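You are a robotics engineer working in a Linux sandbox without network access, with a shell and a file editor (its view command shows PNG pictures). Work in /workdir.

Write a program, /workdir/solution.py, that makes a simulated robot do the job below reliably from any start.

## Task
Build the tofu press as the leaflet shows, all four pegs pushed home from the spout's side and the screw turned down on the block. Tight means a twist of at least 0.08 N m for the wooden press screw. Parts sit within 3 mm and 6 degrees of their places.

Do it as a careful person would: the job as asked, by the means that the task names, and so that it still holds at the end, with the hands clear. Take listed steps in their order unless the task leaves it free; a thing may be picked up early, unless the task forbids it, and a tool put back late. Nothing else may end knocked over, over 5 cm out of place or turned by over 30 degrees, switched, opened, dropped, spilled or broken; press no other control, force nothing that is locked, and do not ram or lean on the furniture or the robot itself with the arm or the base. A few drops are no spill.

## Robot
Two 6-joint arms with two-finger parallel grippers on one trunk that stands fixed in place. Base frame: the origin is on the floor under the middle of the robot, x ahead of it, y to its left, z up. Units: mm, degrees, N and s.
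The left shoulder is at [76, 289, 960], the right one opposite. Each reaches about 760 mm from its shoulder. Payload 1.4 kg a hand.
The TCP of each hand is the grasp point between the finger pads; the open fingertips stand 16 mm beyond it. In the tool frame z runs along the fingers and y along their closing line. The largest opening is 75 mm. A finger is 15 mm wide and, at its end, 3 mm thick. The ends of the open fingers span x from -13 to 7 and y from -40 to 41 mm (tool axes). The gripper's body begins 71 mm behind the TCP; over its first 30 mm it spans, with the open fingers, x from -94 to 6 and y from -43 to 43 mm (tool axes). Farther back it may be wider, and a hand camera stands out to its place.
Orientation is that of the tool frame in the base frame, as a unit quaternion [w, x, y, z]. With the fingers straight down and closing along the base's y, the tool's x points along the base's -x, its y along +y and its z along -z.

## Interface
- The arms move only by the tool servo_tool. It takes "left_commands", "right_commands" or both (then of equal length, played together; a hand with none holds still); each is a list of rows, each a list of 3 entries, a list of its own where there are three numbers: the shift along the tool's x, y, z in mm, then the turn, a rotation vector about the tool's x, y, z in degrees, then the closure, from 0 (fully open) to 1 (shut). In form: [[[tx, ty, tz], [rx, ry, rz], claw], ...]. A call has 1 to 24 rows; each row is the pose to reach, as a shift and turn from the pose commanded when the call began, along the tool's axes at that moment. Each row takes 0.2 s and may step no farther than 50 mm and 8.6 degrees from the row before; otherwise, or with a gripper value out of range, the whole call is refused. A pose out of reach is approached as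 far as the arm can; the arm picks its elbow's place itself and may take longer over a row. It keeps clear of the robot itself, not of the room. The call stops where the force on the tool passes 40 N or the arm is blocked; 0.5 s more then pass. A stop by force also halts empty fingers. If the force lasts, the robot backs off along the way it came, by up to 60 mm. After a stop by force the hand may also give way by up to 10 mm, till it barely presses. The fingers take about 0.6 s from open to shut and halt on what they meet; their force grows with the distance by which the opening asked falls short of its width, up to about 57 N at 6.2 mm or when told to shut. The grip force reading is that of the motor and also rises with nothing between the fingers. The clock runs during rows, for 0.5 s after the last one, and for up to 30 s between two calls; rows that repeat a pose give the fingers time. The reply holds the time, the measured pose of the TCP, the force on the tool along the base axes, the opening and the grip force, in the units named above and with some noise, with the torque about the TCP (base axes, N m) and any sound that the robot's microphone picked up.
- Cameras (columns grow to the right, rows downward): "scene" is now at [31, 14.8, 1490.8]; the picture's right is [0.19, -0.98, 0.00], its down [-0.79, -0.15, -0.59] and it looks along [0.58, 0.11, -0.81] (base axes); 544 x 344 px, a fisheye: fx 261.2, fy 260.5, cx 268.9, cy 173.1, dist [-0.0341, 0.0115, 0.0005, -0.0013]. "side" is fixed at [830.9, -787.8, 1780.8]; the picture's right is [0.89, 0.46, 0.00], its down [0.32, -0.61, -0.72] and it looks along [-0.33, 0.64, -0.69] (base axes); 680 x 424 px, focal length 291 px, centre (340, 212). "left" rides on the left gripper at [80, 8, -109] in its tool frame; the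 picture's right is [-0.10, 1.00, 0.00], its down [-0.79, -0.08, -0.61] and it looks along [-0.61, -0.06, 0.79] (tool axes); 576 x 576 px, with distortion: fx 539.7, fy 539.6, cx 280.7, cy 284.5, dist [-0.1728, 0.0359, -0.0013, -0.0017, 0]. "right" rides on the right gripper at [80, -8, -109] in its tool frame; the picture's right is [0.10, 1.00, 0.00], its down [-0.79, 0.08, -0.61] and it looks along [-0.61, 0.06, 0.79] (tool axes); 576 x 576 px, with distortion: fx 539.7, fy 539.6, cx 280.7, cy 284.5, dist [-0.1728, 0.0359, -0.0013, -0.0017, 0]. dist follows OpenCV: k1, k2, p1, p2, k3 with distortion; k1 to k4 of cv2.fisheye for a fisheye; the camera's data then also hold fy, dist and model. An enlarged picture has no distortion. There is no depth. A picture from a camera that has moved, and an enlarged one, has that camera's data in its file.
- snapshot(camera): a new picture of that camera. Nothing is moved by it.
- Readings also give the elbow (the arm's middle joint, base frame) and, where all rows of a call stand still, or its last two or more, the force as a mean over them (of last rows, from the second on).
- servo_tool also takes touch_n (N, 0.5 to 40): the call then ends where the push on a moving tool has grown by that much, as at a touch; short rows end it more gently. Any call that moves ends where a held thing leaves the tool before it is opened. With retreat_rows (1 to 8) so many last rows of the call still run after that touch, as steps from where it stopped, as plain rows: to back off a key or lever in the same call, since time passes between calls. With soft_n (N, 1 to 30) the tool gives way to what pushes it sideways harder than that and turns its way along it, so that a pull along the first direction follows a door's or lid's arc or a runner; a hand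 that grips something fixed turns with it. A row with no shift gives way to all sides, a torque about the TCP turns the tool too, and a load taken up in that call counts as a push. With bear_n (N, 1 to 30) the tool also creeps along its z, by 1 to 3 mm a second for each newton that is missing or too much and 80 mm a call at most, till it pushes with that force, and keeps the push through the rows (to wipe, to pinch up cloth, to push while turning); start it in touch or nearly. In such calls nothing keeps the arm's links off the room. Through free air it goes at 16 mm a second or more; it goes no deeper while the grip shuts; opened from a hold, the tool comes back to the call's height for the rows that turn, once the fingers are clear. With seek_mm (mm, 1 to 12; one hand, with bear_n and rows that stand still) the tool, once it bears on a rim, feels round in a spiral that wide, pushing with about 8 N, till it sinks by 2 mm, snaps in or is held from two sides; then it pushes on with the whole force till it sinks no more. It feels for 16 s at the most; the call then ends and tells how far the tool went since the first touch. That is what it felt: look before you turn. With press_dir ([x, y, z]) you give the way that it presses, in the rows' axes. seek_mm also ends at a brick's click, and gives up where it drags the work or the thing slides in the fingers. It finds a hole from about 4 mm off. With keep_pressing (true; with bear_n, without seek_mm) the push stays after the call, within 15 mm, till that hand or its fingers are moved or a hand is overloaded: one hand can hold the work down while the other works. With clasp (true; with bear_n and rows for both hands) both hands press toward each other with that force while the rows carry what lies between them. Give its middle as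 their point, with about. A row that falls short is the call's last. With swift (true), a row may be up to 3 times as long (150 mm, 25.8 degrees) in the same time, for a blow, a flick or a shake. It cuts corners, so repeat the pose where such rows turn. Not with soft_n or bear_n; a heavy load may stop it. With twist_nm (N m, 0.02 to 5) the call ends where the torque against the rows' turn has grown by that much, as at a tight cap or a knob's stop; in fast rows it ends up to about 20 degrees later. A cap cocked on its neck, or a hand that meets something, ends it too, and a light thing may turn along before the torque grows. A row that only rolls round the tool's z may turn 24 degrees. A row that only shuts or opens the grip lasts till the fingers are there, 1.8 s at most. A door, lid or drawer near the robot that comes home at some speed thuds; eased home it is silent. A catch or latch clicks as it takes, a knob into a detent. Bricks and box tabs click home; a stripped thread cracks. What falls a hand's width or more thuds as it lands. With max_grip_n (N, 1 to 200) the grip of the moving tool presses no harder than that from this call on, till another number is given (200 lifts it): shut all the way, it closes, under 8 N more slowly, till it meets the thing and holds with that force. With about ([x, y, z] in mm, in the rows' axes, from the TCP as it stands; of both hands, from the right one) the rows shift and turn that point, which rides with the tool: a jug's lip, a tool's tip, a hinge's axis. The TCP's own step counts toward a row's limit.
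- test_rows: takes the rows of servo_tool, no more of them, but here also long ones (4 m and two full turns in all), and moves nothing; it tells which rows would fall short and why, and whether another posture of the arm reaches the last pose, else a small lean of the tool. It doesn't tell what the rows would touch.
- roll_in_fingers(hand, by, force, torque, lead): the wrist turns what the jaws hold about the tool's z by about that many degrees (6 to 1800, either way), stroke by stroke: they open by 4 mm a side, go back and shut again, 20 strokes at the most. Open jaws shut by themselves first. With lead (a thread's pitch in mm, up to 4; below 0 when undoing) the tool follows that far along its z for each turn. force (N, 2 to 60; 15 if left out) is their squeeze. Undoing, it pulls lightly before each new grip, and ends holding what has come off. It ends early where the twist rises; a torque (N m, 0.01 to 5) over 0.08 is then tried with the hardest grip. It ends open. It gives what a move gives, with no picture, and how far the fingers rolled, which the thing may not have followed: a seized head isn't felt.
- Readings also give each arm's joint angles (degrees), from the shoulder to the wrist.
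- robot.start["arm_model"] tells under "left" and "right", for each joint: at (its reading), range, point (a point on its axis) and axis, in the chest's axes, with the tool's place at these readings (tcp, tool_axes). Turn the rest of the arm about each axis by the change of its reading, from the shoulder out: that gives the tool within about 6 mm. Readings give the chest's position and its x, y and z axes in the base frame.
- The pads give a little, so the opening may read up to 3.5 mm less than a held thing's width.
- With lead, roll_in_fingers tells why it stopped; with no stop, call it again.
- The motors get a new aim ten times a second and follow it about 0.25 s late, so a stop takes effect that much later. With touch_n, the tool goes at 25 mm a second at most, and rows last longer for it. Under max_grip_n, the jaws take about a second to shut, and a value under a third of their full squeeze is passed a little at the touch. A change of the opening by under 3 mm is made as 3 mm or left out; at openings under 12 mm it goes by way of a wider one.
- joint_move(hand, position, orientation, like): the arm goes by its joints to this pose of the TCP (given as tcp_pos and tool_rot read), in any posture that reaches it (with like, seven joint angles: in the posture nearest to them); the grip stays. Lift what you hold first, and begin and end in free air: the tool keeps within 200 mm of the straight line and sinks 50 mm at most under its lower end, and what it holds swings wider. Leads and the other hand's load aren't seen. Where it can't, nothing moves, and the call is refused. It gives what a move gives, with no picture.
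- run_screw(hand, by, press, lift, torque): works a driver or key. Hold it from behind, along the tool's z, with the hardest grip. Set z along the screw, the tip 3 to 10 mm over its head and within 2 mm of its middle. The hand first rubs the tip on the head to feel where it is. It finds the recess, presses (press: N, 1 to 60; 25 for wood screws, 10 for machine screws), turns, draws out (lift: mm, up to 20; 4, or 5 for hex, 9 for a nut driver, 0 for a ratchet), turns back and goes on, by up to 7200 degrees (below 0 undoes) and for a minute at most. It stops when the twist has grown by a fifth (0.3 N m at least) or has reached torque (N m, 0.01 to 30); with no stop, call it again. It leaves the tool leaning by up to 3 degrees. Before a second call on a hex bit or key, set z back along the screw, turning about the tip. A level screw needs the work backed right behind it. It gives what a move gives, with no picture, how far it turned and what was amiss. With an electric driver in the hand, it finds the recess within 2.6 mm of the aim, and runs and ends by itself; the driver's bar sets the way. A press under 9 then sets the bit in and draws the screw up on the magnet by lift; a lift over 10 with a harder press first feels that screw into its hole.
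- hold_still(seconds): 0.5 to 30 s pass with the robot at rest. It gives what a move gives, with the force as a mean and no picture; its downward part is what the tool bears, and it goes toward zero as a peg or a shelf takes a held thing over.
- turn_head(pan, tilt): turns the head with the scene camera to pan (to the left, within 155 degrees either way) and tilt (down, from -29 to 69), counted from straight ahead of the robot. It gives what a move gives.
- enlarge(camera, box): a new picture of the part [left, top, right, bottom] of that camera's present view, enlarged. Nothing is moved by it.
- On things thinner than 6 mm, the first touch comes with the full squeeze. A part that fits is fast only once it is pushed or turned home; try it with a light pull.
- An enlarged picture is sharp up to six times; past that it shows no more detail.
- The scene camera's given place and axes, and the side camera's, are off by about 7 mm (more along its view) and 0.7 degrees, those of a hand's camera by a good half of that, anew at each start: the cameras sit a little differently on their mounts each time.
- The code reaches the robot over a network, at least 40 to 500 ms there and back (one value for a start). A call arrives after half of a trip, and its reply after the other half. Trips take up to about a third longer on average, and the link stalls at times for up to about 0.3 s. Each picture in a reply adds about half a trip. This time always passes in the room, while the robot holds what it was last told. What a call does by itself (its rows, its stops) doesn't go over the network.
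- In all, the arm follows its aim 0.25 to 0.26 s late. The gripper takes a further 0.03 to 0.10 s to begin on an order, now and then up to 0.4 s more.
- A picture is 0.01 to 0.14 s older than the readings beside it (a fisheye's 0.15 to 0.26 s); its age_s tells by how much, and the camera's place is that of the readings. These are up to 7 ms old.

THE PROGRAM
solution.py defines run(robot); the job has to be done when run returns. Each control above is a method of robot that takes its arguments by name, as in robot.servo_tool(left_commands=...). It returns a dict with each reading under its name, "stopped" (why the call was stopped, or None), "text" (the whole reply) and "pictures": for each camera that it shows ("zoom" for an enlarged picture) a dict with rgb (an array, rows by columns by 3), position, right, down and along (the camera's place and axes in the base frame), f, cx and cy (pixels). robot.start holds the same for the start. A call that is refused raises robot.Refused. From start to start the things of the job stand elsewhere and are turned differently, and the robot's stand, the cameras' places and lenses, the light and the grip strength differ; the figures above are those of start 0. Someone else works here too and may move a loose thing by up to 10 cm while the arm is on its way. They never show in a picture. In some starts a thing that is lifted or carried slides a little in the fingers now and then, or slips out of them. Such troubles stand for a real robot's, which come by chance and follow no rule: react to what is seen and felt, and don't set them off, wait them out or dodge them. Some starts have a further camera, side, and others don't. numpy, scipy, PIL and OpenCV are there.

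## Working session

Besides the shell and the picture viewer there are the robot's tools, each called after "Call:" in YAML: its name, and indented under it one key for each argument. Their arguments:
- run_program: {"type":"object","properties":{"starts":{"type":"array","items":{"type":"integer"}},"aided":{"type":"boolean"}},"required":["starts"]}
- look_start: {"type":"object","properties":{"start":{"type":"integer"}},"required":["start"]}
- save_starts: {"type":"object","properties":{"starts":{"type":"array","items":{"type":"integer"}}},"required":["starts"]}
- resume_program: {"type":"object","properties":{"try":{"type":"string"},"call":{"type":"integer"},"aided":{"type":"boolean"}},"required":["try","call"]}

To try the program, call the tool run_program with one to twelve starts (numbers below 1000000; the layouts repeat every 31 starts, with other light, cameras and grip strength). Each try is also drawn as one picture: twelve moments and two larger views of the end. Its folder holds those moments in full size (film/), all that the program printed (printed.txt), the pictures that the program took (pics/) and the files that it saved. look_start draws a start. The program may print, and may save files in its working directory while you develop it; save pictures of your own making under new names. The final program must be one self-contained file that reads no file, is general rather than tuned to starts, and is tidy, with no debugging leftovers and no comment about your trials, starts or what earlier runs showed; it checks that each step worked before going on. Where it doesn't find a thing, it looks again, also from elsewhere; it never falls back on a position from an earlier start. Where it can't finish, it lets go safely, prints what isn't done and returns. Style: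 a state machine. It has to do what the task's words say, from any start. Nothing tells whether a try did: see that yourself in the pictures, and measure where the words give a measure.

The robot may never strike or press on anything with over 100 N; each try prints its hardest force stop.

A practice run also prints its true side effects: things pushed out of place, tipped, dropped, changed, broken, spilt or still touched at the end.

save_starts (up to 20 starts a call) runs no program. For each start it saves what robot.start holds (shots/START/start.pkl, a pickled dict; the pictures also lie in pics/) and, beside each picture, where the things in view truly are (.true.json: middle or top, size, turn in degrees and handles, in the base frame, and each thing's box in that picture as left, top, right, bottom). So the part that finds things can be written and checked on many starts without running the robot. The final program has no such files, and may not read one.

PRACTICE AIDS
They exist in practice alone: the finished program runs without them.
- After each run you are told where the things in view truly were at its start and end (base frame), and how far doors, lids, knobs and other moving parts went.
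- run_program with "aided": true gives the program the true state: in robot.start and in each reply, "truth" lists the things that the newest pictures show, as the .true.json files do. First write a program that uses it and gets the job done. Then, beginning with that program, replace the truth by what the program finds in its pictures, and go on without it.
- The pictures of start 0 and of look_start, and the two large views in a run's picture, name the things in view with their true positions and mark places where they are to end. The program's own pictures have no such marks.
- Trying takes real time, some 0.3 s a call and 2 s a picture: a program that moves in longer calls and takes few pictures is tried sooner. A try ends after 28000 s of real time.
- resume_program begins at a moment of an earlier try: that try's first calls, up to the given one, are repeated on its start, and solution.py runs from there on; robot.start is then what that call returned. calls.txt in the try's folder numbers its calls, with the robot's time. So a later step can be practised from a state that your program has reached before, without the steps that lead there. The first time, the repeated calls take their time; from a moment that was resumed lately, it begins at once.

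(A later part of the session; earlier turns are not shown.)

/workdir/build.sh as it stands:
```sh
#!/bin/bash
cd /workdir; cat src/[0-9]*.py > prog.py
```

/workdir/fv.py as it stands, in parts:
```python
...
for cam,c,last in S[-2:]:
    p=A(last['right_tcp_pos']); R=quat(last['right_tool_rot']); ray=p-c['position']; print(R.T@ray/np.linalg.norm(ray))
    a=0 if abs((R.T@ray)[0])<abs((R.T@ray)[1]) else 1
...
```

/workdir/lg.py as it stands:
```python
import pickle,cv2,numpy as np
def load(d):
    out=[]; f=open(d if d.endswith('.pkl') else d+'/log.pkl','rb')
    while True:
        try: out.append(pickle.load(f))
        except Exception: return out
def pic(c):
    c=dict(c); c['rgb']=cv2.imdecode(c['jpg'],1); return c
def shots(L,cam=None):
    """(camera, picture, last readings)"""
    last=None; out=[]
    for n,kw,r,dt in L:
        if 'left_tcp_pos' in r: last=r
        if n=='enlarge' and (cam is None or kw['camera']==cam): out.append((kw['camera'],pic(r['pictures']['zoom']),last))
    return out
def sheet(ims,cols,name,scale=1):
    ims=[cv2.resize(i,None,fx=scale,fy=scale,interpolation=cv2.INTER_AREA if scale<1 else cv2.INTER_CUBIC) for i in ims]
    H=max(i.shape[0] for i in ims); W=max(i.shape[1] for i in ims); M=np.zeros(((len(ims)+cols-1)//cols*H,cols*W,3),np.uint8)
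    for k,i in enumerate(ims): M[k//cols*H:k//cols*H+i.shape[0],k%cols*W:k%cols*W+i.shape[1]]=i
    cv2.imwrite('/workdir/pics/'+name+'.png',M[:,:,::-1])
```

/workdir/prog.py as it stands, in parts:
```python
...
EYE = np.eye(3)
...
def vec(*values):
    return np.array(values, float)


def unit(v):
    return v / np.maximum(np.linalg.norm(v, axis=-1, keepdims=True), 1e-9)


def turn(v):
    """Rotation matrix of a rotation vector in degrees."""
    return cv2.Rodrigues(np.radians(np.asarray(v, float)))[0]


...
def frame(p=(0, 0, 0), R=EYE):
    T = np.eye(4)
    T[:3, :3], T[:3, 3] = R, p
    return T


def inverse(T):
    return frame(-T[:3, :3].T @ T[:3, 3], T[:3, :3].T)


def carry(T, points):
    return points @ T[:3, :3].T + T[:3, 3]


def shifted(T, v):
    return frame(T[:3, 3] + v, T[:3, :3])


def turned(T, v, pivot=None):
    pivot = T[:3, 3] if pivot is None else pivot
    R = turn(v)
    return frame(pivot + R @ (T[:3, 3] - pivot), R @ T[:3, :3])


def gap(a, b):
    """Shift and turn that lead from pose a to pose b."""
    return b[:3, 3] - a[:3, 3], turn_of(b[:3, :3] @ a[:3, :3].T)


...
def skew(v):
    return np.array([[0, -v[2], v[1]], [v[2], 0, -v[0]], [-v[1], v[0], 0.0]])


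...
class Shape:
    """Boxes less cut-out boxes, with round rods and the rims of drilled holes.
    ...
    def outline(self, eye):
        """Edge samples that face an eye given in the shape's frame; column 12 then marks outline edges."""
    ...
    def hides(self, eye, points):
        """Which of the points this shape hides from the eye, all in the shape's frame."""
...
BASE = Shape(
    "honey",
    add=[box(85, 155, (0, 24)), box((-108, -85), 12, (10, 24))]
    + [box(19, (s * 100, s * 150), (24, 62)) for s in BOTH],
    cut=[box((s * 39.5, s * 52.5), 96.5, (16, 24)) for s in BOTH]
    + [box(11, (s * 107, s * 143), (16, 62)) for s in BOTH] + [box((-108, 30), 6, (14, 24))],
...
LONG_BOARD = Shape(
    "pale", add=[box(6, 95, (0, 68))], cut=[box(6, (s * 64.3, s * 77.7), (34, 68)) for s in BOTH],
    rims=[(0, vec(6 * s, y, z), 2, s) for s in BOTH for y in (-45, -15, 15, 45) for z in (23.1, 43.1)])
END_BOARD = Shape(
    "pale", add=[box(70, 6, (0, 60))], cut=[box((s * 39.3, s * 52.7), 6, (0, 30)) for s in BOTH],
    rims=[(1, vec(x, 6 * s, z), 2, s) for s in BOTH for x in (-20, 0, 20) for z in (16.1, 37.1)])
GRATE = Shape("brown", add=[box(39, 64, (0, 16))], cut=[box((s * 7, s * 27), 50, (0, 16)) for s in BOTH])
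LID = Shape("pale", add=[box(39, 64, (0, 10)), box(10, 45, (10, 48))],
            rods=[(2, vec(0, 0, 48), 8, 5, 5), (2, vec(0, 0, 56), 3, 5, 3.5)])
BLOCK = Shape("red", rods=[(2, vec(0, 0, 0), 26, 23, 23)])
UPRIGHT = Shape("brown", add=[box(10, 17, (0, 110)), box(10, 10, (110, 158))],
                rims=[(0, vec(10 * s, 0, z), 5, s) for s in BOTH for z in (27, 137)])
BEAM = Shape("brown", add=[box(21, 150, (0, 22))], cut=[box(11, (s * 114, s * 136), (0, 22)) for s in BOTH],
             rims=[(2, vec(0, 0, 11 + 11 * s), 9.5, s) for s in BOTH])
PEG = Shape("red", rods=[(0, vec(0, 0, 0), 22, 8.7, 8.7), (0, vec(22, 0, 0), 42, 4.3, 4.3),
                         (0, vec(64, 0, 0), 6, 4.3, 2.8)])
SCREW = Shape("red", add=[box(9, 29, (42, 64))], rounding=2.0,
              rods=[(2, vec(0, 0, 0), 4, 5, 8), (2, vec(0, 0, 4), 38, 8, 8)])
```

```bash
cd /workdir; cat > src/30_belief.py <<'E'


# ---------------------------------------------------------------- what is known, and how well

class Node:
    """A frame with six uncertain numbers: a shift (mm) and a turn (degrees) in its parent's axes."""

    def __init__(self, belief, name, pose, parent=None, shape=None):
        self.belief, self.name, self.pose, self.parent, self.shape = belief, name, pose, parent, shape
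        self.slot = belief.add(self)

    def world(self):
        return self.pose if self.parent is None else self.parent.world() @ self.pose

    def chain(self):
        return [self] + ([] if self.parent is None else self.parent.chain())

    def twist(self, origin):
        """Motion about an origin (mm, radians, world axes) for each of the node's six numbers."""
        axes = EYE if self.parent is None else self.parent.world()[:3, :3]
        spin = np.radians(1) * axes
        return np.block([[axes, skew(self.world()[:3, 3] - origin) @ spin], [0 * EYE, spin]])

    def nudge(self, step):
        self.pose = shifted(turned(self.pose, step[3:]), step[:3])

    def put(self, pose, doubt, parent=None):
        """Start anew from a world pose, with these standard deviations."""
        self.parent = parent
        self.pose = pose if parent is None else inverse(parent.world()) @ pose
        self.belief.cov[self.slot], self.belief.cov[:, self.slot] = 0, 0
        self.loosen(doubt)

    def loosen(self, doubt):
        self.belief.cov[self.slot, self.slot] += np.square(doubt)


class Belief:
    """One Kalman filter over the poses of the arms, the cameras and the parts."""

    def __init__(self):
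        self.nodes, self.cov = [], np.zeros((0, 0))

    def add(self, node):
        self.nodes.append(node)
        self.cov = np.pad(self.cov, (0, 6))
        slot = np.arange(len(self.cov) - 6, len(self.cov))
        self.cov[slot, slot] = 1e-6
        return slot

    def save(self):
        return [node.pose.copy() for node in self.nodes], self.cov.copy()

    def restore(self, saved):
        for node, pose in zip(self.nodes, saved[0]):
            node.pose = pose.copy()
        self.cov = saved[1].copy()

    def nudge(self, step):
        for node in self.nodes:
            if step[node.slot].any():
                node.nudge(step[node.slot])

    def relative(self, node, other, origin):
        """How a node moves against another, about an origin, for each number of the state."""
        rows = np.zeros((6, len(self.cov)))
        for sign, end in ((1, node), (-1, other)):
            for link in ([] if end is None else end.chain()):
                rows[:, link.slot] += sign * link.twist(origin)
        return rows

    def doubt(self, node, other, point):
        """Standard deviations (mm along the world's axes) of a point of one node against another."""
        rows = self.relative(node, other, point)[:3]
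        return np.sqrt(np.diag(rows @ self.cov @ rows.T))

    def gain(self, information):
        """Covariance after measurements with this information matrix."""
        cov = np.linalg.solve(np.eye(len(self.cov)) + self.cov @ information, self.cov)
        return (cov + cov.T) / 2


# ---------------------------------------------------------------- pictures

def sample(image, x, y):
    shape = x.shape
    x, y = (a.astype(np.float32).reshape(shape[0], -1) for a in (x, y))
    values = cv2.remap(image, x, y, cv2.INTER_LINEAR, borderMode=cv2.BORDER_REPLICATE)
    return values.reshape(shape + image.shape[2:])


class Picture:
    """An undistorted picture, with maps of its wooden colour and of its edges."""
    COARSE = 3

    def __init__(self, data, eye, white):
        self.eye, self.f, self.centre = eye, data["f"], vec(data["cx"], data["cy"]) - 0.5
        self.rgb = cv2.GaussianBlur(data["rgb"].astype(np.float32) / np.float32(white), (0, 0), 0.8)
        self.size = vec(*self.rgb.shape[1::-1])
        red, green, blue = cv2.split(cv2.GaussianBlur(self.rgb, (0, 0), 1.0))
        self.warmth = (red - 0.5 * green - 0.5 * blue) / (red + green + blue + 20)
        self.wood = np.clip((self.warmth - 0.015) / 0.04, 0, 1)
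        self.noise = float(np.median(np.linalg.norm(self.rgb[2::6, ::6] - self.rgb[:-2:6, ::6], axis=2)))
        self.maps = None

    def project(self, points):
        eye = self.eye.world()
        local = (points - eye[:3, 3]) @ eye[:3, :3]
        depth = np.maximum(local[..., 2:], 1.0)
        return self.centre + self.f * local[..., :2] / depth, depth[..., 0]

    def holds(self, pixels, margin=4):
        return ((pixels > margin) & (pixels < self.size - 1 - margin)).all(-1)

    def oriented(self):
        """Shrunk maps: edge strength for eight directions, then the wooden colour."""
        if self.maps is None:
            scale = 1 / self.COARSE
            small = cv2.resize(self.rgb, None, fx=scale, fy=scale, interpolation=cv2.INTER_AREA)
            gx, gy = cv2.Sobel(small, -1, 1, 0, scale=0.25), cv2.Sobel(small, -1, 0, 1, scale=0.25)
            xx, xy, yy = (gx * gx).sum(2), (gx * gy).sum(2), (gy * gy).sum(2)
            norm = xx + yy + (0.16 * small.mean(2)) ** 2 + (2 * self.noise) ** 2 + 4
            maps = []
            for angle in np.arange(8) * np.pi / 4:
                aligned = np.maximum(np.float32(np.cos(angle)) * (xx - yy) + np.float32(2 * np.sin(angle)) * xy, 0)
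                strength = (aligned / norm) ** 2
                maps.append(cv2.GaussianBlur(strength, (0, 0), 0.7) - 0.7 * cv2.blur(strength, (11, 11)))
            maps.append(cv2.resize(self.wood, small.shape[1::-1], interpolation=cv2.INTER_AREA))
            self.maps = np.array(maps, np.float32)
        return self.maps

    def edges_near(self, marks, reach):
        """Offsets along each mark's normal at which the picture has edges, and how likely each is the mark's."""
        steps = np.arange(-reach - 2, reach + 3.0)
        x, y = (marks.pixel[:, k, None] + marks.normal[:, k, None] * steps for k in (0, 1))
        dx, dy = -2 * marks.normal[:, 1:], 2 * marks.normal[:, :1]
        profile = (sample(self.rgb, x, y) + sample(self.rgb, x + dx, y + dy) + sample(self.rgb, x - dx, y - dy)) / 3
        rise = profile[:, 2:] - profile[:, :-2]
        slope = np.sqrt(np.einsum("ijk,ijk->ij", rise, rise))
        before, here, after = slope[:, :-2], slope[:, 1:-1], slope[:, 2:]
        peak = (here > before) & (here >= after)
        offsets = steps[2:-2] + 0.5 * (before - after) / np.minimum(before - 2 * here + after, -1e-3) * peak
        weight = peak * here ** 2 / (here ** 2 + (0.06 * profile[:, 2:-2, 1]) ** 2 + (1.8 * self.noise) ** 2 + 1)
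        wood = sample(self.wood, x, y)
        match = np.where(marks.wooden[:, None], wood, 1 - wood)
        weight *= 0.1 + 0.9 * match[:, :-4]
        weight *= np.where(marks.outline[:, None], 1, 0.1 + 0.9 * match[:, 4:])
        weight *= self.holds(np.stack([x[:, 2:-2], y[:, 2:-2]], -1), 2)
        best = np.argsort(-weight, axis=1)[:, :4]
        return np.take_along_axis(offsets, best, 1), np.take_along_axis(weight, best, 1)


class Marks:
    """Points on the model's edges that a picture should show."""
    SPACING = 7.0

    def __init__(self, picture, bodies, covers, margin=4):
        self.picture, self.bodies = picture, bodies
        self.origin = picture.eye.world()[:3, 3]
        poses = {body: body.world() for body in list(bodies) + list(covers)}
        poses = {body: T for body, T in poses.items() if self._in_view(carry(T, body.shape.corners), margin)}
        blocks = [np.zeros((0, 12))]
        for index, body in enumerate(bodies):
            if body in poses:
                blocks.append(self._of_body(index, body, poses[body], margin))
        rows = np.vstack(blocks)
        lifted = rows[:, 0:3] + 0.25 * rows[:, 6:9]
        for body, T in poses.items():
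            back = inverse(T)
            hidden = body.shape.hides(carry(back, self.origin), carry(back, lifted))
            if body.shape.tint == "finger" and body in bodies:
                hidden &= rows[:, 11] != bodies.index(body)
            rows, lifted = rows[~hidden], lifted[~hidden]
        self.point, self.outline, self.wooden = rows[:, 0:3], rows[:, 9] > 0, rows[:, 10] > 0
        self.owner = rows[:, 11].astype(int)
        self.pixel, self.depth = picture.project(self.point)
        along = unit(picture.project(self.point + 0.1 * rows[:, 3:6])[0] - self.pixel)
        self.normal = np.c_[-along[:, 1], along[:, 0]]
        outward = picture.project(self.point + 0.1 * rows[:, 6:9])[0] - self.pixel
        self.normal *= np.where((outward * self.normal).sum(1) < 0, -1, 1)[:, None]

    def _in_view(self, corners, margin):
        pixels, depth = self.picture.project(corners)
        return depth.max() > 20 and (pixels.max(0) > margin).all() and (pixels.min(0) < self.picture.size - margin).all()

    def _of_body(self, index, body, T, margin):
        rows = body.shape.outline(carry(inverse(T), self.origin))
        points, tangents = carry(T, rows[:, 0:3]), rows[:, 3:6] @ T[:3, :3].T
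        pixels, depth = self.picture.project(points)
        pitch = np.linalg.norm(self.picture.project(points + Shape.STEP * tangents)[0] - pixels, axis=1)
        stride = np.maximum(np.round(self.SPACING / np.maximum(pitch, 0.1)), 1)
        keep = (rows[:, 13] % stride == stride // 2) & (depth > 30) & self.picture.holds(pixels, margin)
        outward = (rows[:, 6:9] + rows[:, 9:12]) @ T[:3, :3].T
        wooden = body.shape.tint not in ("green", "finger")
        return np.c_[points, tangents, outward, rows[:, 12], np.tile([wooden, index], (len(rows), 1))][keep]

    def response(self, belief, direction, chosen=slice(None)):
        """Pixels that each mark moves along a direction for each number of the state."""
        picture, point, owner = self.picture, self.point[chosen], self.owner[chosen]
        slant = (direction * (self.pixel[chosen] - picture.centre)).sum(1) / picture.f
        gradient = np.c_[direction, -slant] @ picture.eye.world()[:3, :3].T * (picture.f / self.depth[chosen, None])
        local = np.c_[gradient, np.cross(point - self.origin, gradient)]
        rows = np.zeros((len(point), len(belief.cov)))
        for index in np.unique(owner):
            own = owner == index
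            rows[own] = local[own] @ belief.relative(self.bodies[index], picture.eye, self.origin)
        return rows


class Fit:
    """Fits the belief to the edges in one picture."""
    PIXEL = 2.5

    def __init__(self, belief, picture, bodies, covers=()):
        self.belief, self.picture, self.bodies, self.covers = belief, picture, list(bodies), covers
        self.moved = np.zeros(len(belief.cov))
        self.after = belief.cov
        self.score, self.count = {}, {}

    def _solve(self, rows, weight, residual):
        """The further step of the state that weighs these residuals against what was known before."""
        used = np.flatnonzero(np.abs(rows).sum(0) > 1e-9)
        rows, cov = rows[:, used], self.belief.cov
        information = rows.T @ (rows * weight[:, None])
        mixing = np.linalg.inv(np.eye(len(used)) + information @ cov[np.ix_(used, used)])
        spread = cov[:, used] @ mixing
        self.after = cov - spread @ information @ cov[used]
        return spread @ (rows.T @ (weight * residual) + information @ self.moved[used]) - self.moved

    def _apply(self, step):
        self.belief.nudge(step)
        self.moved += step

    def search(self, group, least=7.0):
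        """Slide and roll a group's marks over the picture, as far as they are in doubt, to where they fit best."""
        marks = Marks(self.picture, self.bodies, self.covers, margin=-10)
        chosen = np.flatnonzero(np.isin(marks.owner, [self.bodies.index(body) for body in group]))
        if len(chosen) < 12:
            return
        chosen = chosen[::len(chosen) // 260 + 1]
        pixel, normal = marks.pixel[chosen], marks.normal[chosen]
        arm = pixel - pixel.mean(0)
        radius = np.sqrt((arm ** 2).sum(1).mean())
        swirl = np.c_[-arm[:, 1], arm[:, 0]] / radius
        across, down = (marks.response(self.belief, np.tile(e, (len(chosen), 1)), chosen) for e in np.eye(2))
        modes = np.array([across.mean(0), down.mean(0), (swirl[:, 0] @ across + swirl[:, 1] @ down) / len(chosen)])
        cov = modes @ self.after @ modes.T + np.diag([least ** 2, least ** 2, 1.0])
        cell, maps = self.picture.COARSE, self.picture.oriented()
        span = np.minimum(np.ceil(2.8 * np.sqrt(np.diag(cov)[:2]) / cell), 40).astype(int)
        pad = span.max() + 30
        maps = np.pad(maps, ((0, 0), (pad, pad), (pad, pad)))
        maps[8, :pad], maps[8, -pad:], maps[8, :, :pad], maps[8, :, -pad:] = 0.6, 0.6, 0.6, 0.6
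        windows = np.lib.stride_tricks.sliding_window_view(maps, (2 * span[1] + 1, 2 * span[0] + 1), (1, 2))
        shifts = np.stack(np.meshgrid(*[np.arange(-s, s + 1.0) * cell for s in span]), -1)
        layer = np.round(np.arctan2(normal[:, 1], normal[:, 0]) * 8 / np.pi).astype(int) % 8
        sign = np.where(marks.wooden[chosen], 1, -1).astype(np.float32)
        turns = min(int(2.5 * np.sqrt(cov[2, 2]) / 4), 7)
        best = (-np.inf, None)
        for roll in np.arange(-turns, turns + 1) * 4.0:
            spot = pixel + roll * swirl
            on, inside = ((np.round((p + 0.5) / cell - 0.5).astype(int) + pad - span) for p in (spot, spot - 4 * normal))
            score = windows[layer, on[:, 1], on[:, 0]].mean(0)
            score += 0.3 * np.tensordot(sign, windows[8, inside[:, 1], inside[:, 0]], 1) / len(sign)
            offset = np.dstack([shifts, np.full(score.shape, roll)])
            score -= 0.006 * np.einsum("ijk,kl,ijl->ij", offset, np.linalg.inv(cov), offset)
            if score.max() > best[0]:
                best = (score.max(), offset.reshape(-1, 3)[score.argmax()])
        self._hold(modes, best[1])

    def _hold(self, modes, offset):
        cov = self.after
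        gain = cov @ modes.T @ np.linalg.inv(modes @ cov @ modes.T + np.diag([1.0, 1.0, 4.0]))
        self._apply(gain @ offset)
        self.after = cov - gain @ modes @ cov

    def refine(self, widths):
        """Pull the marks onto the edges near them, with ever narrower windows (pixels)."""
        for width in widths:
            marks = Marks(self.picture, self.bodies, self.covers)
            if len(marks.point) < 6:
                self.after, self.score, self.count = self.belief.cov, {}, {}
                return
            offsets, likely = self.picture.edges_near(marks, int(2.5 * width + 1))
            rows = marks.response(self.belief, marks.normal)
            step = np.zeros(len(self.moved))
            for narrow in (1.0, 0.8, 0.65):
                share = likely * np.exp(-0.5 * ((offsets - (rows @ step)[:, None]) / (width * narrow)) ** 2)
                total = share.sum(1)
                residual = (share * offsets).sum(1) / (total + 1e-9)
                step = self._solve(rows, total / (total + 0.15) / self.PIXEL ** 2, residual)
            self._apply(step)
        near = (likely * np.exp(-0.5 * ((offsets - (rows @ step)[:, None]) / 1.3) ** 2)).max(1)
        for index, body in enumerate(self.bodies):
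            self.count[body] = int((marks.owner == index).sum())
            self.score[body] = float(near[marks.owner == index].mean()) if self.count[body] else 0.0

    def total(self):
        count = sum(self.count.values())
        return sum(self.score[body] * self.count[body] for body in self.count) / max(count, 1)

    def keep(self):
        self.belief.cov = (self.after + self.after.T) / 2

    def undo(self):
        self._apply(-self.moved)
        self.after = self.belief.cov
E
cat > dbg.py <<'E'
from prog import *
from lg import *
np.set_printoptions(precision=2,suppress=True,linewidth=170)
def cam_pose(c):
    U,_,V=np.linalg.svd(np.c_[c['right'],c['down'],c['along']]); return frame(c['position'],U@V)
def overlay(picture,bodies,covers=(),img=None,text='',scale=1):
    im=np.clip(picture.rgb,0,255) if img is None else img
    im=(255*(np.clip(im/np.percentile(im,99),0,1))**0.8).astype(np.uint8)
    if scale!=1: im=cv2.resize(im,None,fx=scale,fy=scale,interpolation=cv2.INTER_CUBIC)
    m=Marks(picture,list(bodies),covers)
    if len(m.point):
        o,w=picture.edges_near(m,4); q=(w*np.exp(-0.5*(o/1.3)**2)).max(1)
        for p,k in zip(m.pixel,q):
            p=(p+.5)*scale-.5
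            cv2.circle(im,(int(p[0]*16),int(p[1]*16)),int(14*scale**.5),(0,255,0) if k>.35 else (255,0,255),-1,cv2.LINE_AA,4)
    cv2.putText(im,text,(3,14),0,.5,(255,255,0),1)
    return im
def truth_pose(t):
    n=t['name']; c=np.array(t['centre']); y=t['yaw']; Z=lambda a: turn([0,0,a])
    if 'base' in n: s,R=BASE,Z(y+90)
    elif 'long' in n: s,R=LONG_BOARD,Z(y+90)
    elif 'short' in n: s,R=END_BOARD,Z(y)
    elif 'grate' in n: s,R=GRATE,Z(y+90)
    elif 'lid' in n: s,R=LID,Z(y+90)
    elif 'block' in n: s,R=BLOCK,Z(0)
    elif 'upright' in n: s,R=UPRIGHT,Z(y-90)@turn([0,90,0])
    elif 'beam' in n: s,R=BEAM,Z(y+90)
    elif 'peg' in n: s,R=PEG,Z(y+90)
    else: s,R=SCREW,(Z(y-90)@turn([0,90,0]) if t['tilt']>45 else Z(y+90))
    return s,frame(c-R@((s.lo+s.hi)/2),R)
def from_truth(b,truth,doubt=(.5,.5,.05,.02,.02,.4)):
    out=[]
    for t in truth:
        s,T=truth_pose(t); n=Node(b,t['name'],T,shape=s); n.loosen(doubt); out.append(n)
    return out
E
./build.sh; cat > t1.py <<'E'
from dbg import *
import time
L=load('runs/002_start0') if 0 else None
truth=eval([l for l in open('runs/002_start0/printed.txt') if l.startswith('truth')][0][6:])
b=Belief(); bodies=from_truth(b,truth)
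C=[pickle.load(open('runs/004_start0/h%02d.pkl'%k,'rb')) for k in range(12)]
eye=Node(b,'head',cam_pose(C[0])); eye.loosen([7,7,7,.7,.7,.7]); ims=[]
for k in [0,1,6,3,7,8,2,4,9,10,11,5]:
    t=time.time(); p=Picture(C[k],eye,(1,1,1)); F=Fit(b,p,bodies); F.search(bodies); F.refine([6,4,2.5,1.5]); F.keep()
    print(k,'%.2f %.2fs'%(F.total(),time.time()-t),gap(cam_pose(C[0]),eye.pose))
    ims.append(overlay(p,bodies))
sheet(ims[:9],3,'m')
E
python3 t1.py
```

```text
0 0.69 0.08s (array([  4.66,  -4.56, -10.14]), array([-0.38, -0.28, -0.01]))
1 0.65 0.07s (array([  3.27, -13.85, -13.59]), array([-0.33, -0.47,  0.85]))
6 0.73 0.09s (array([  3.33,  -5.65, -15.03]), array([-0.57, -0.57,  0.35]))
3 0.79 0.11s (array([  5.99,  -4.46, -12.32]), array([-0.45, -0.43,  0.12]))
7 0.75 0.10s (array([  5.78,  -2.95, -12.23]), array([-0.52, -0.44,  0.07]))
8 0.76 0.07s (array([  5.64,  -2.02, -12.12]), array([-0.56, -0.44,  0.03]))
2 0.77 0.08s (array([  5.48,  -2.92, -11.86]), array([-0.51, -0.45,  0.05]))
4 0.65 0.08s (array([  5.4 ,  -3.01, -11.98]), array([-0.51, -0.46,  0.05]))
9 0.76 0.07s (array([  5.21,  -2.63, -12.03]), array([-0.53, -0.47,  0.04]))
10 0.77 0.06s (array([  4.79,  -1.83, -12.12]), array([-0.56, -0.5 ,  0.01]))
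11 0.55 0.07s (array([  5.26,  -1.85, -12.02]), array([-0.56, -0.47,  0.02]))
5 0.68 0.08s (array([  5.24,  -1.85, -12.06]), array([-0.56, -0.48,  0.02]))
```

View /workdir/pics/m.png

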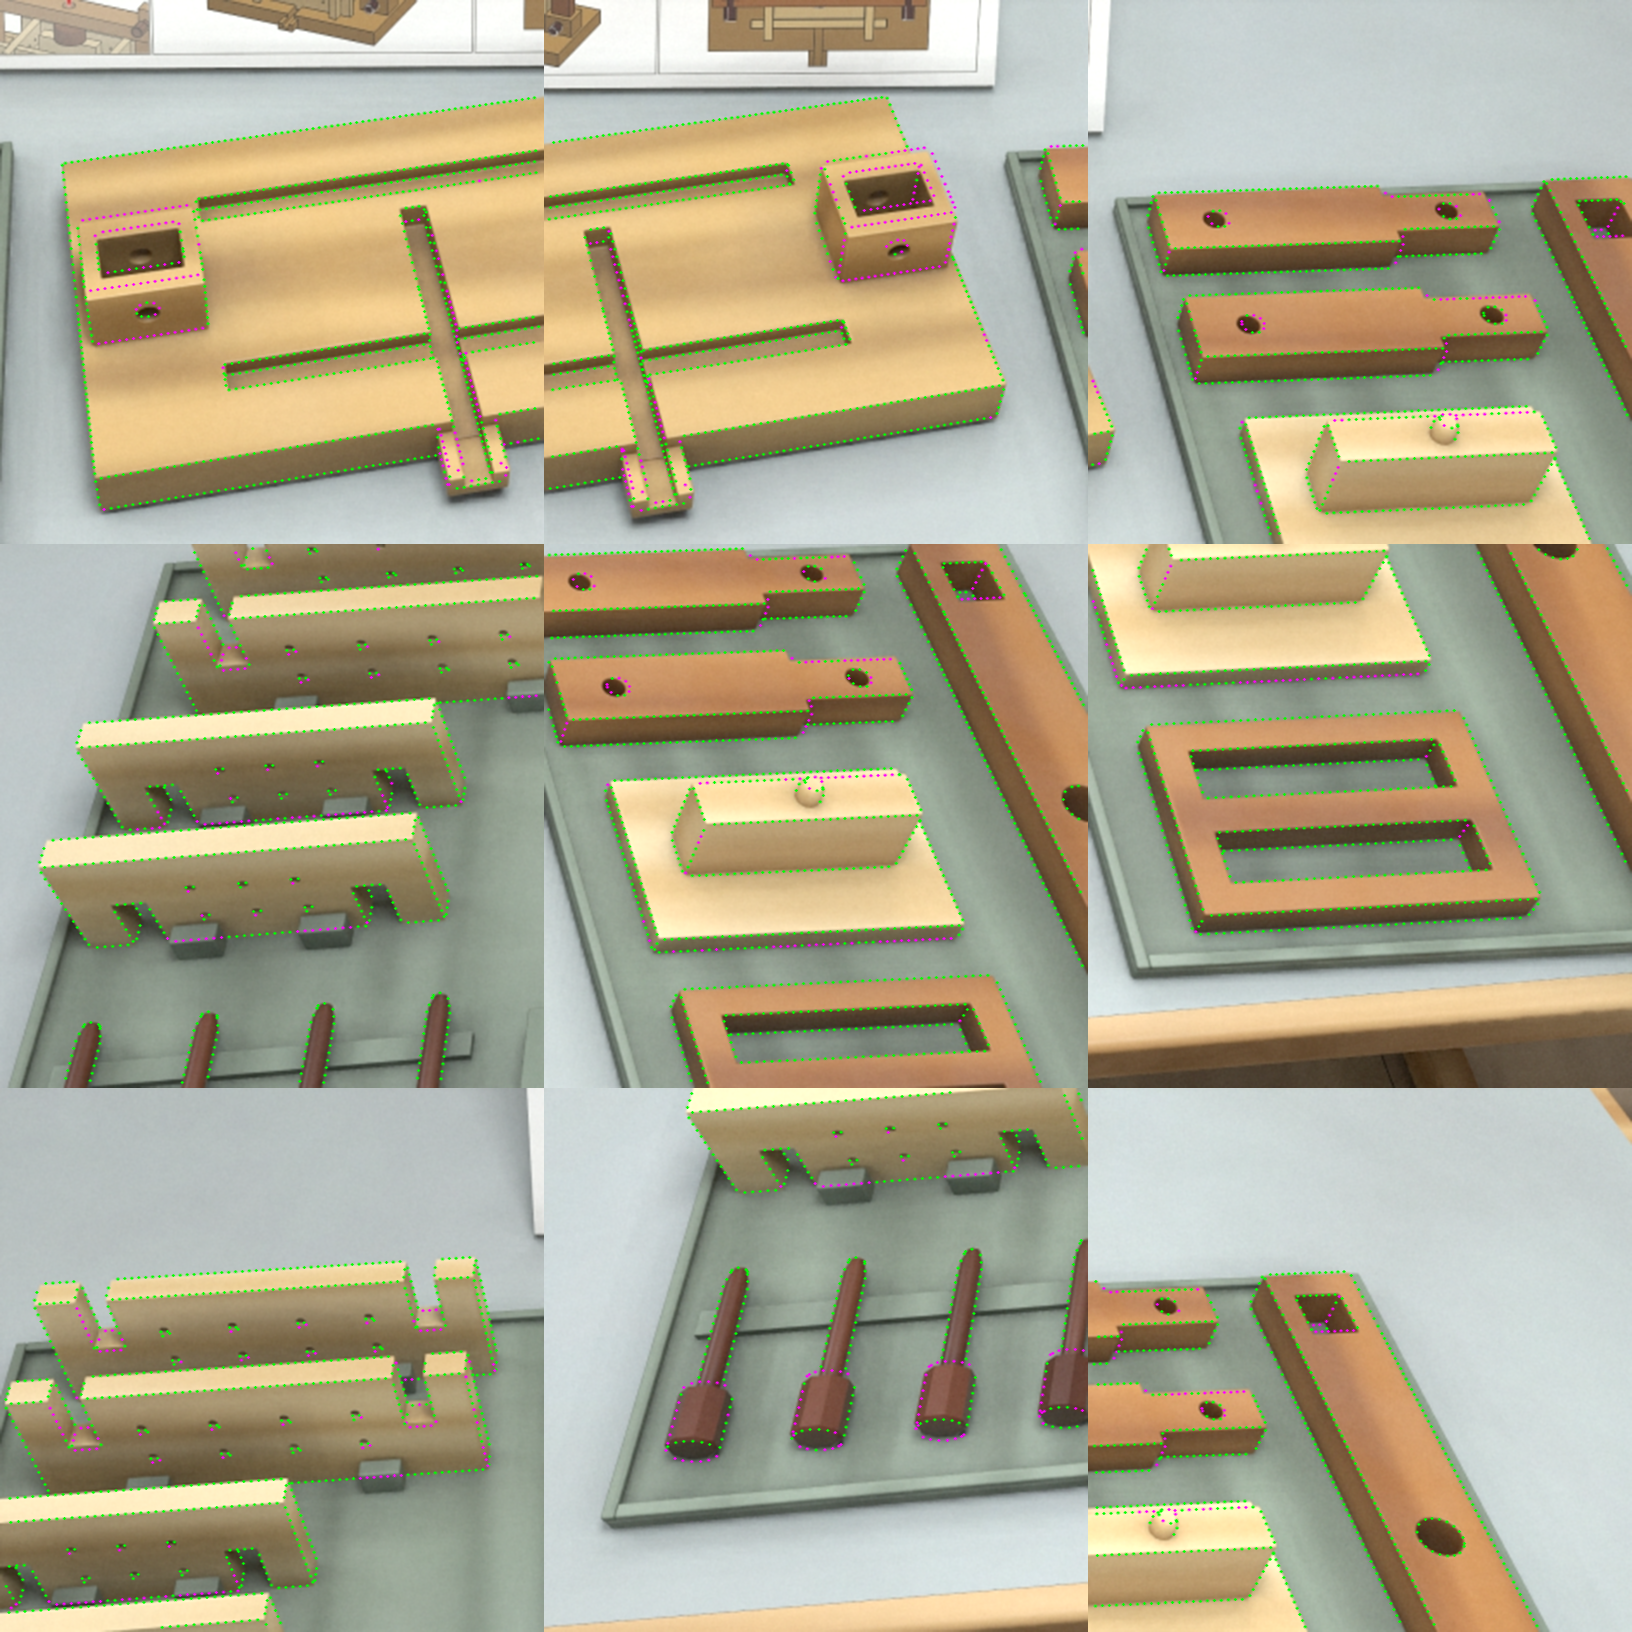

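```bash
cd /workdir; python3 -c "
from lg import *
ims=[]
for s,k in [(7,2),(6,2),(3,1),(10,2),(13,3),(16,3)]:
    L=load('runs/005_start%d'%s); S=shots(L,'scene'); ims.append(S[k][1]['rgb'])
    if s==7: print([t for t in L[0][2]['truth'] if 'screw' in t['name']])
sheet(ims,3,'m')"
```

```text
[{'name': 'wooden press screw', 'centre': [372.0, 183.0, 772.0], 'size': [58.0, 18.0, 64.0], 'yaw': 114.0, 'tilt': 0, 'foot_top_z': [740.0, 804.0]}]
```

View /workdir/pics/m.png

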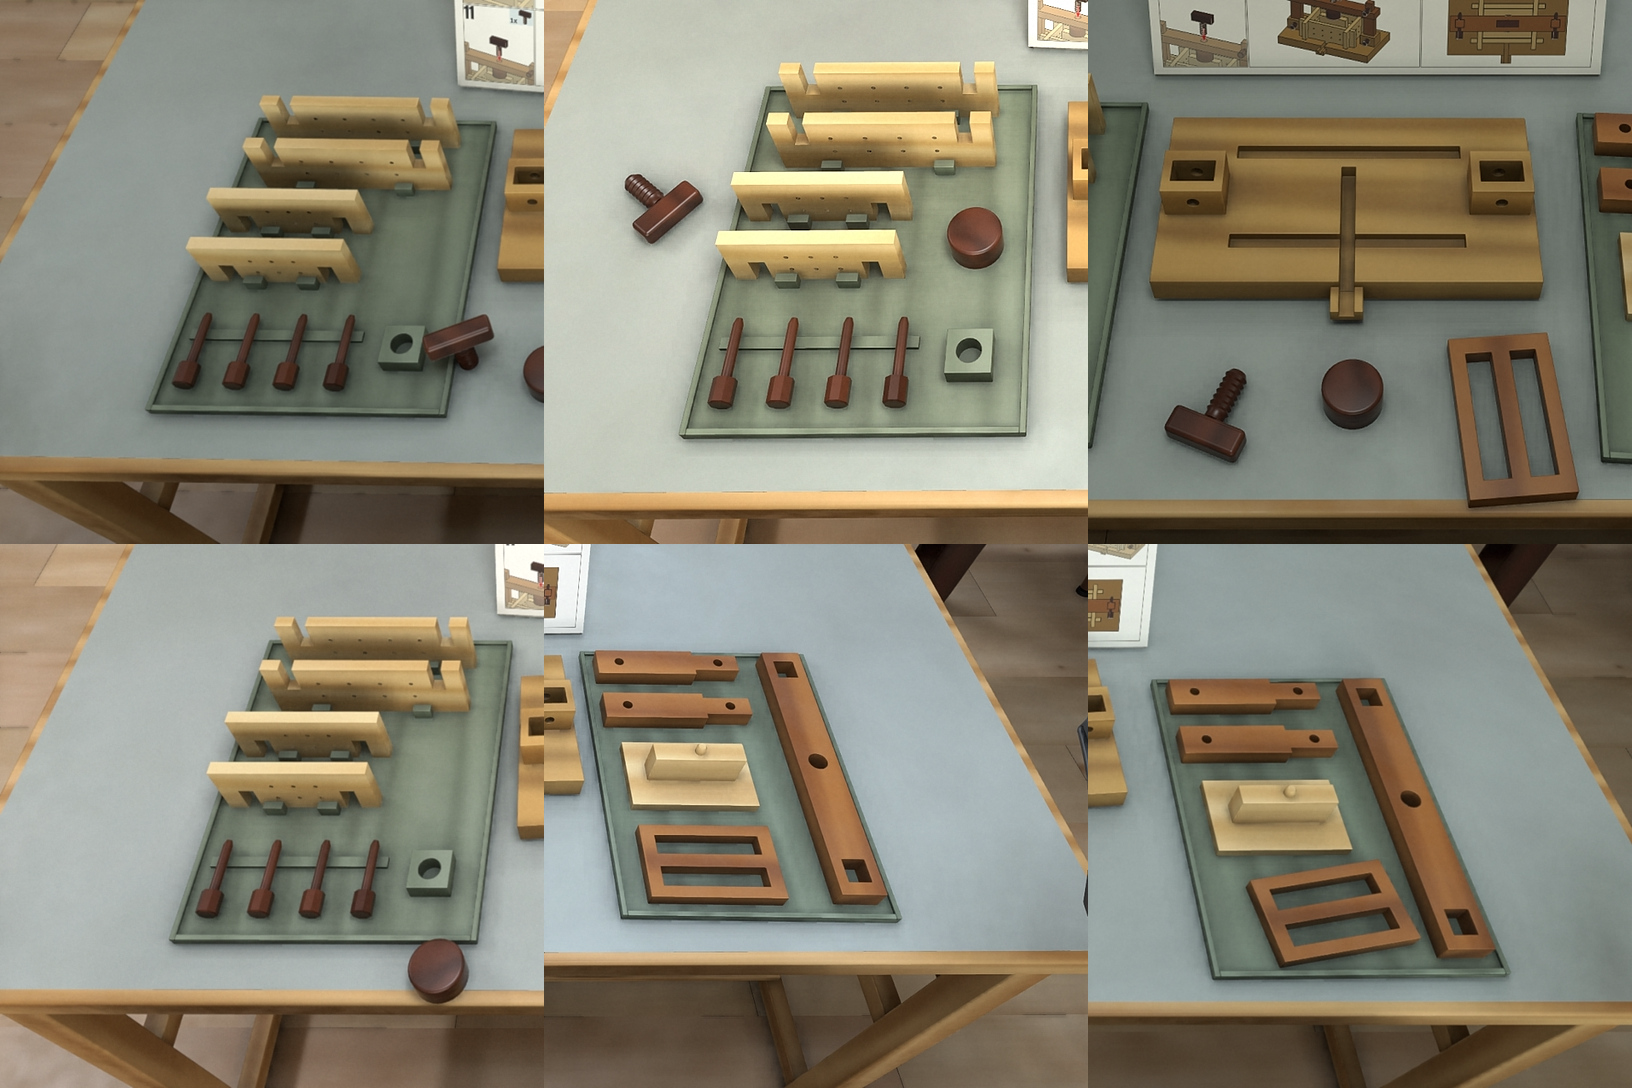

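```bash
cd /workdir; ls; ls src runs; wc -l src/*.py *.py
```

```text
bp.py
build.sh
dbg.py
fv.py
kin0.py
lg.py
mont.py
ov.py
pics
pk2png.py
prog.py
runs
shots
solution.py
src
start0
t1.py
xl.py
runs:
002_start0
003_start0
004_start0
004_start4
005_start1
005_start10
005_start11
005_start13
005_start15
005_start16
005_start3
005_start4
005_start6
005_start7
005_start8
005_start9
006_start13

src:
10_geometry.py
20_parts.py
30_belief.py
e1.py
e2.py
e3.py
e4.py
x_base.py
x_kin.py
x_log.py
x_y.py
  231 src/10_geometry.py
   34 src/20_parts.py
  306 src/30_belief.py
   22 src/e1.py
   48 src/e2.py
   68 src/e3.py
   36 src/e4.py
   25 src/x_base.py
   31 src/x_kin.py
   12 src/x_log.py
   21 src/x_y.py
   31 bp.py
   35 dbg.py
   15 fv.py
   13 kin0.py
   20 lg.py
   11 mont.py
   14 ov.py
    3 pk2png.py
  571 prog.py
  125 solution.py
   12 t1.py
   56 xl.py
 1740 total
```

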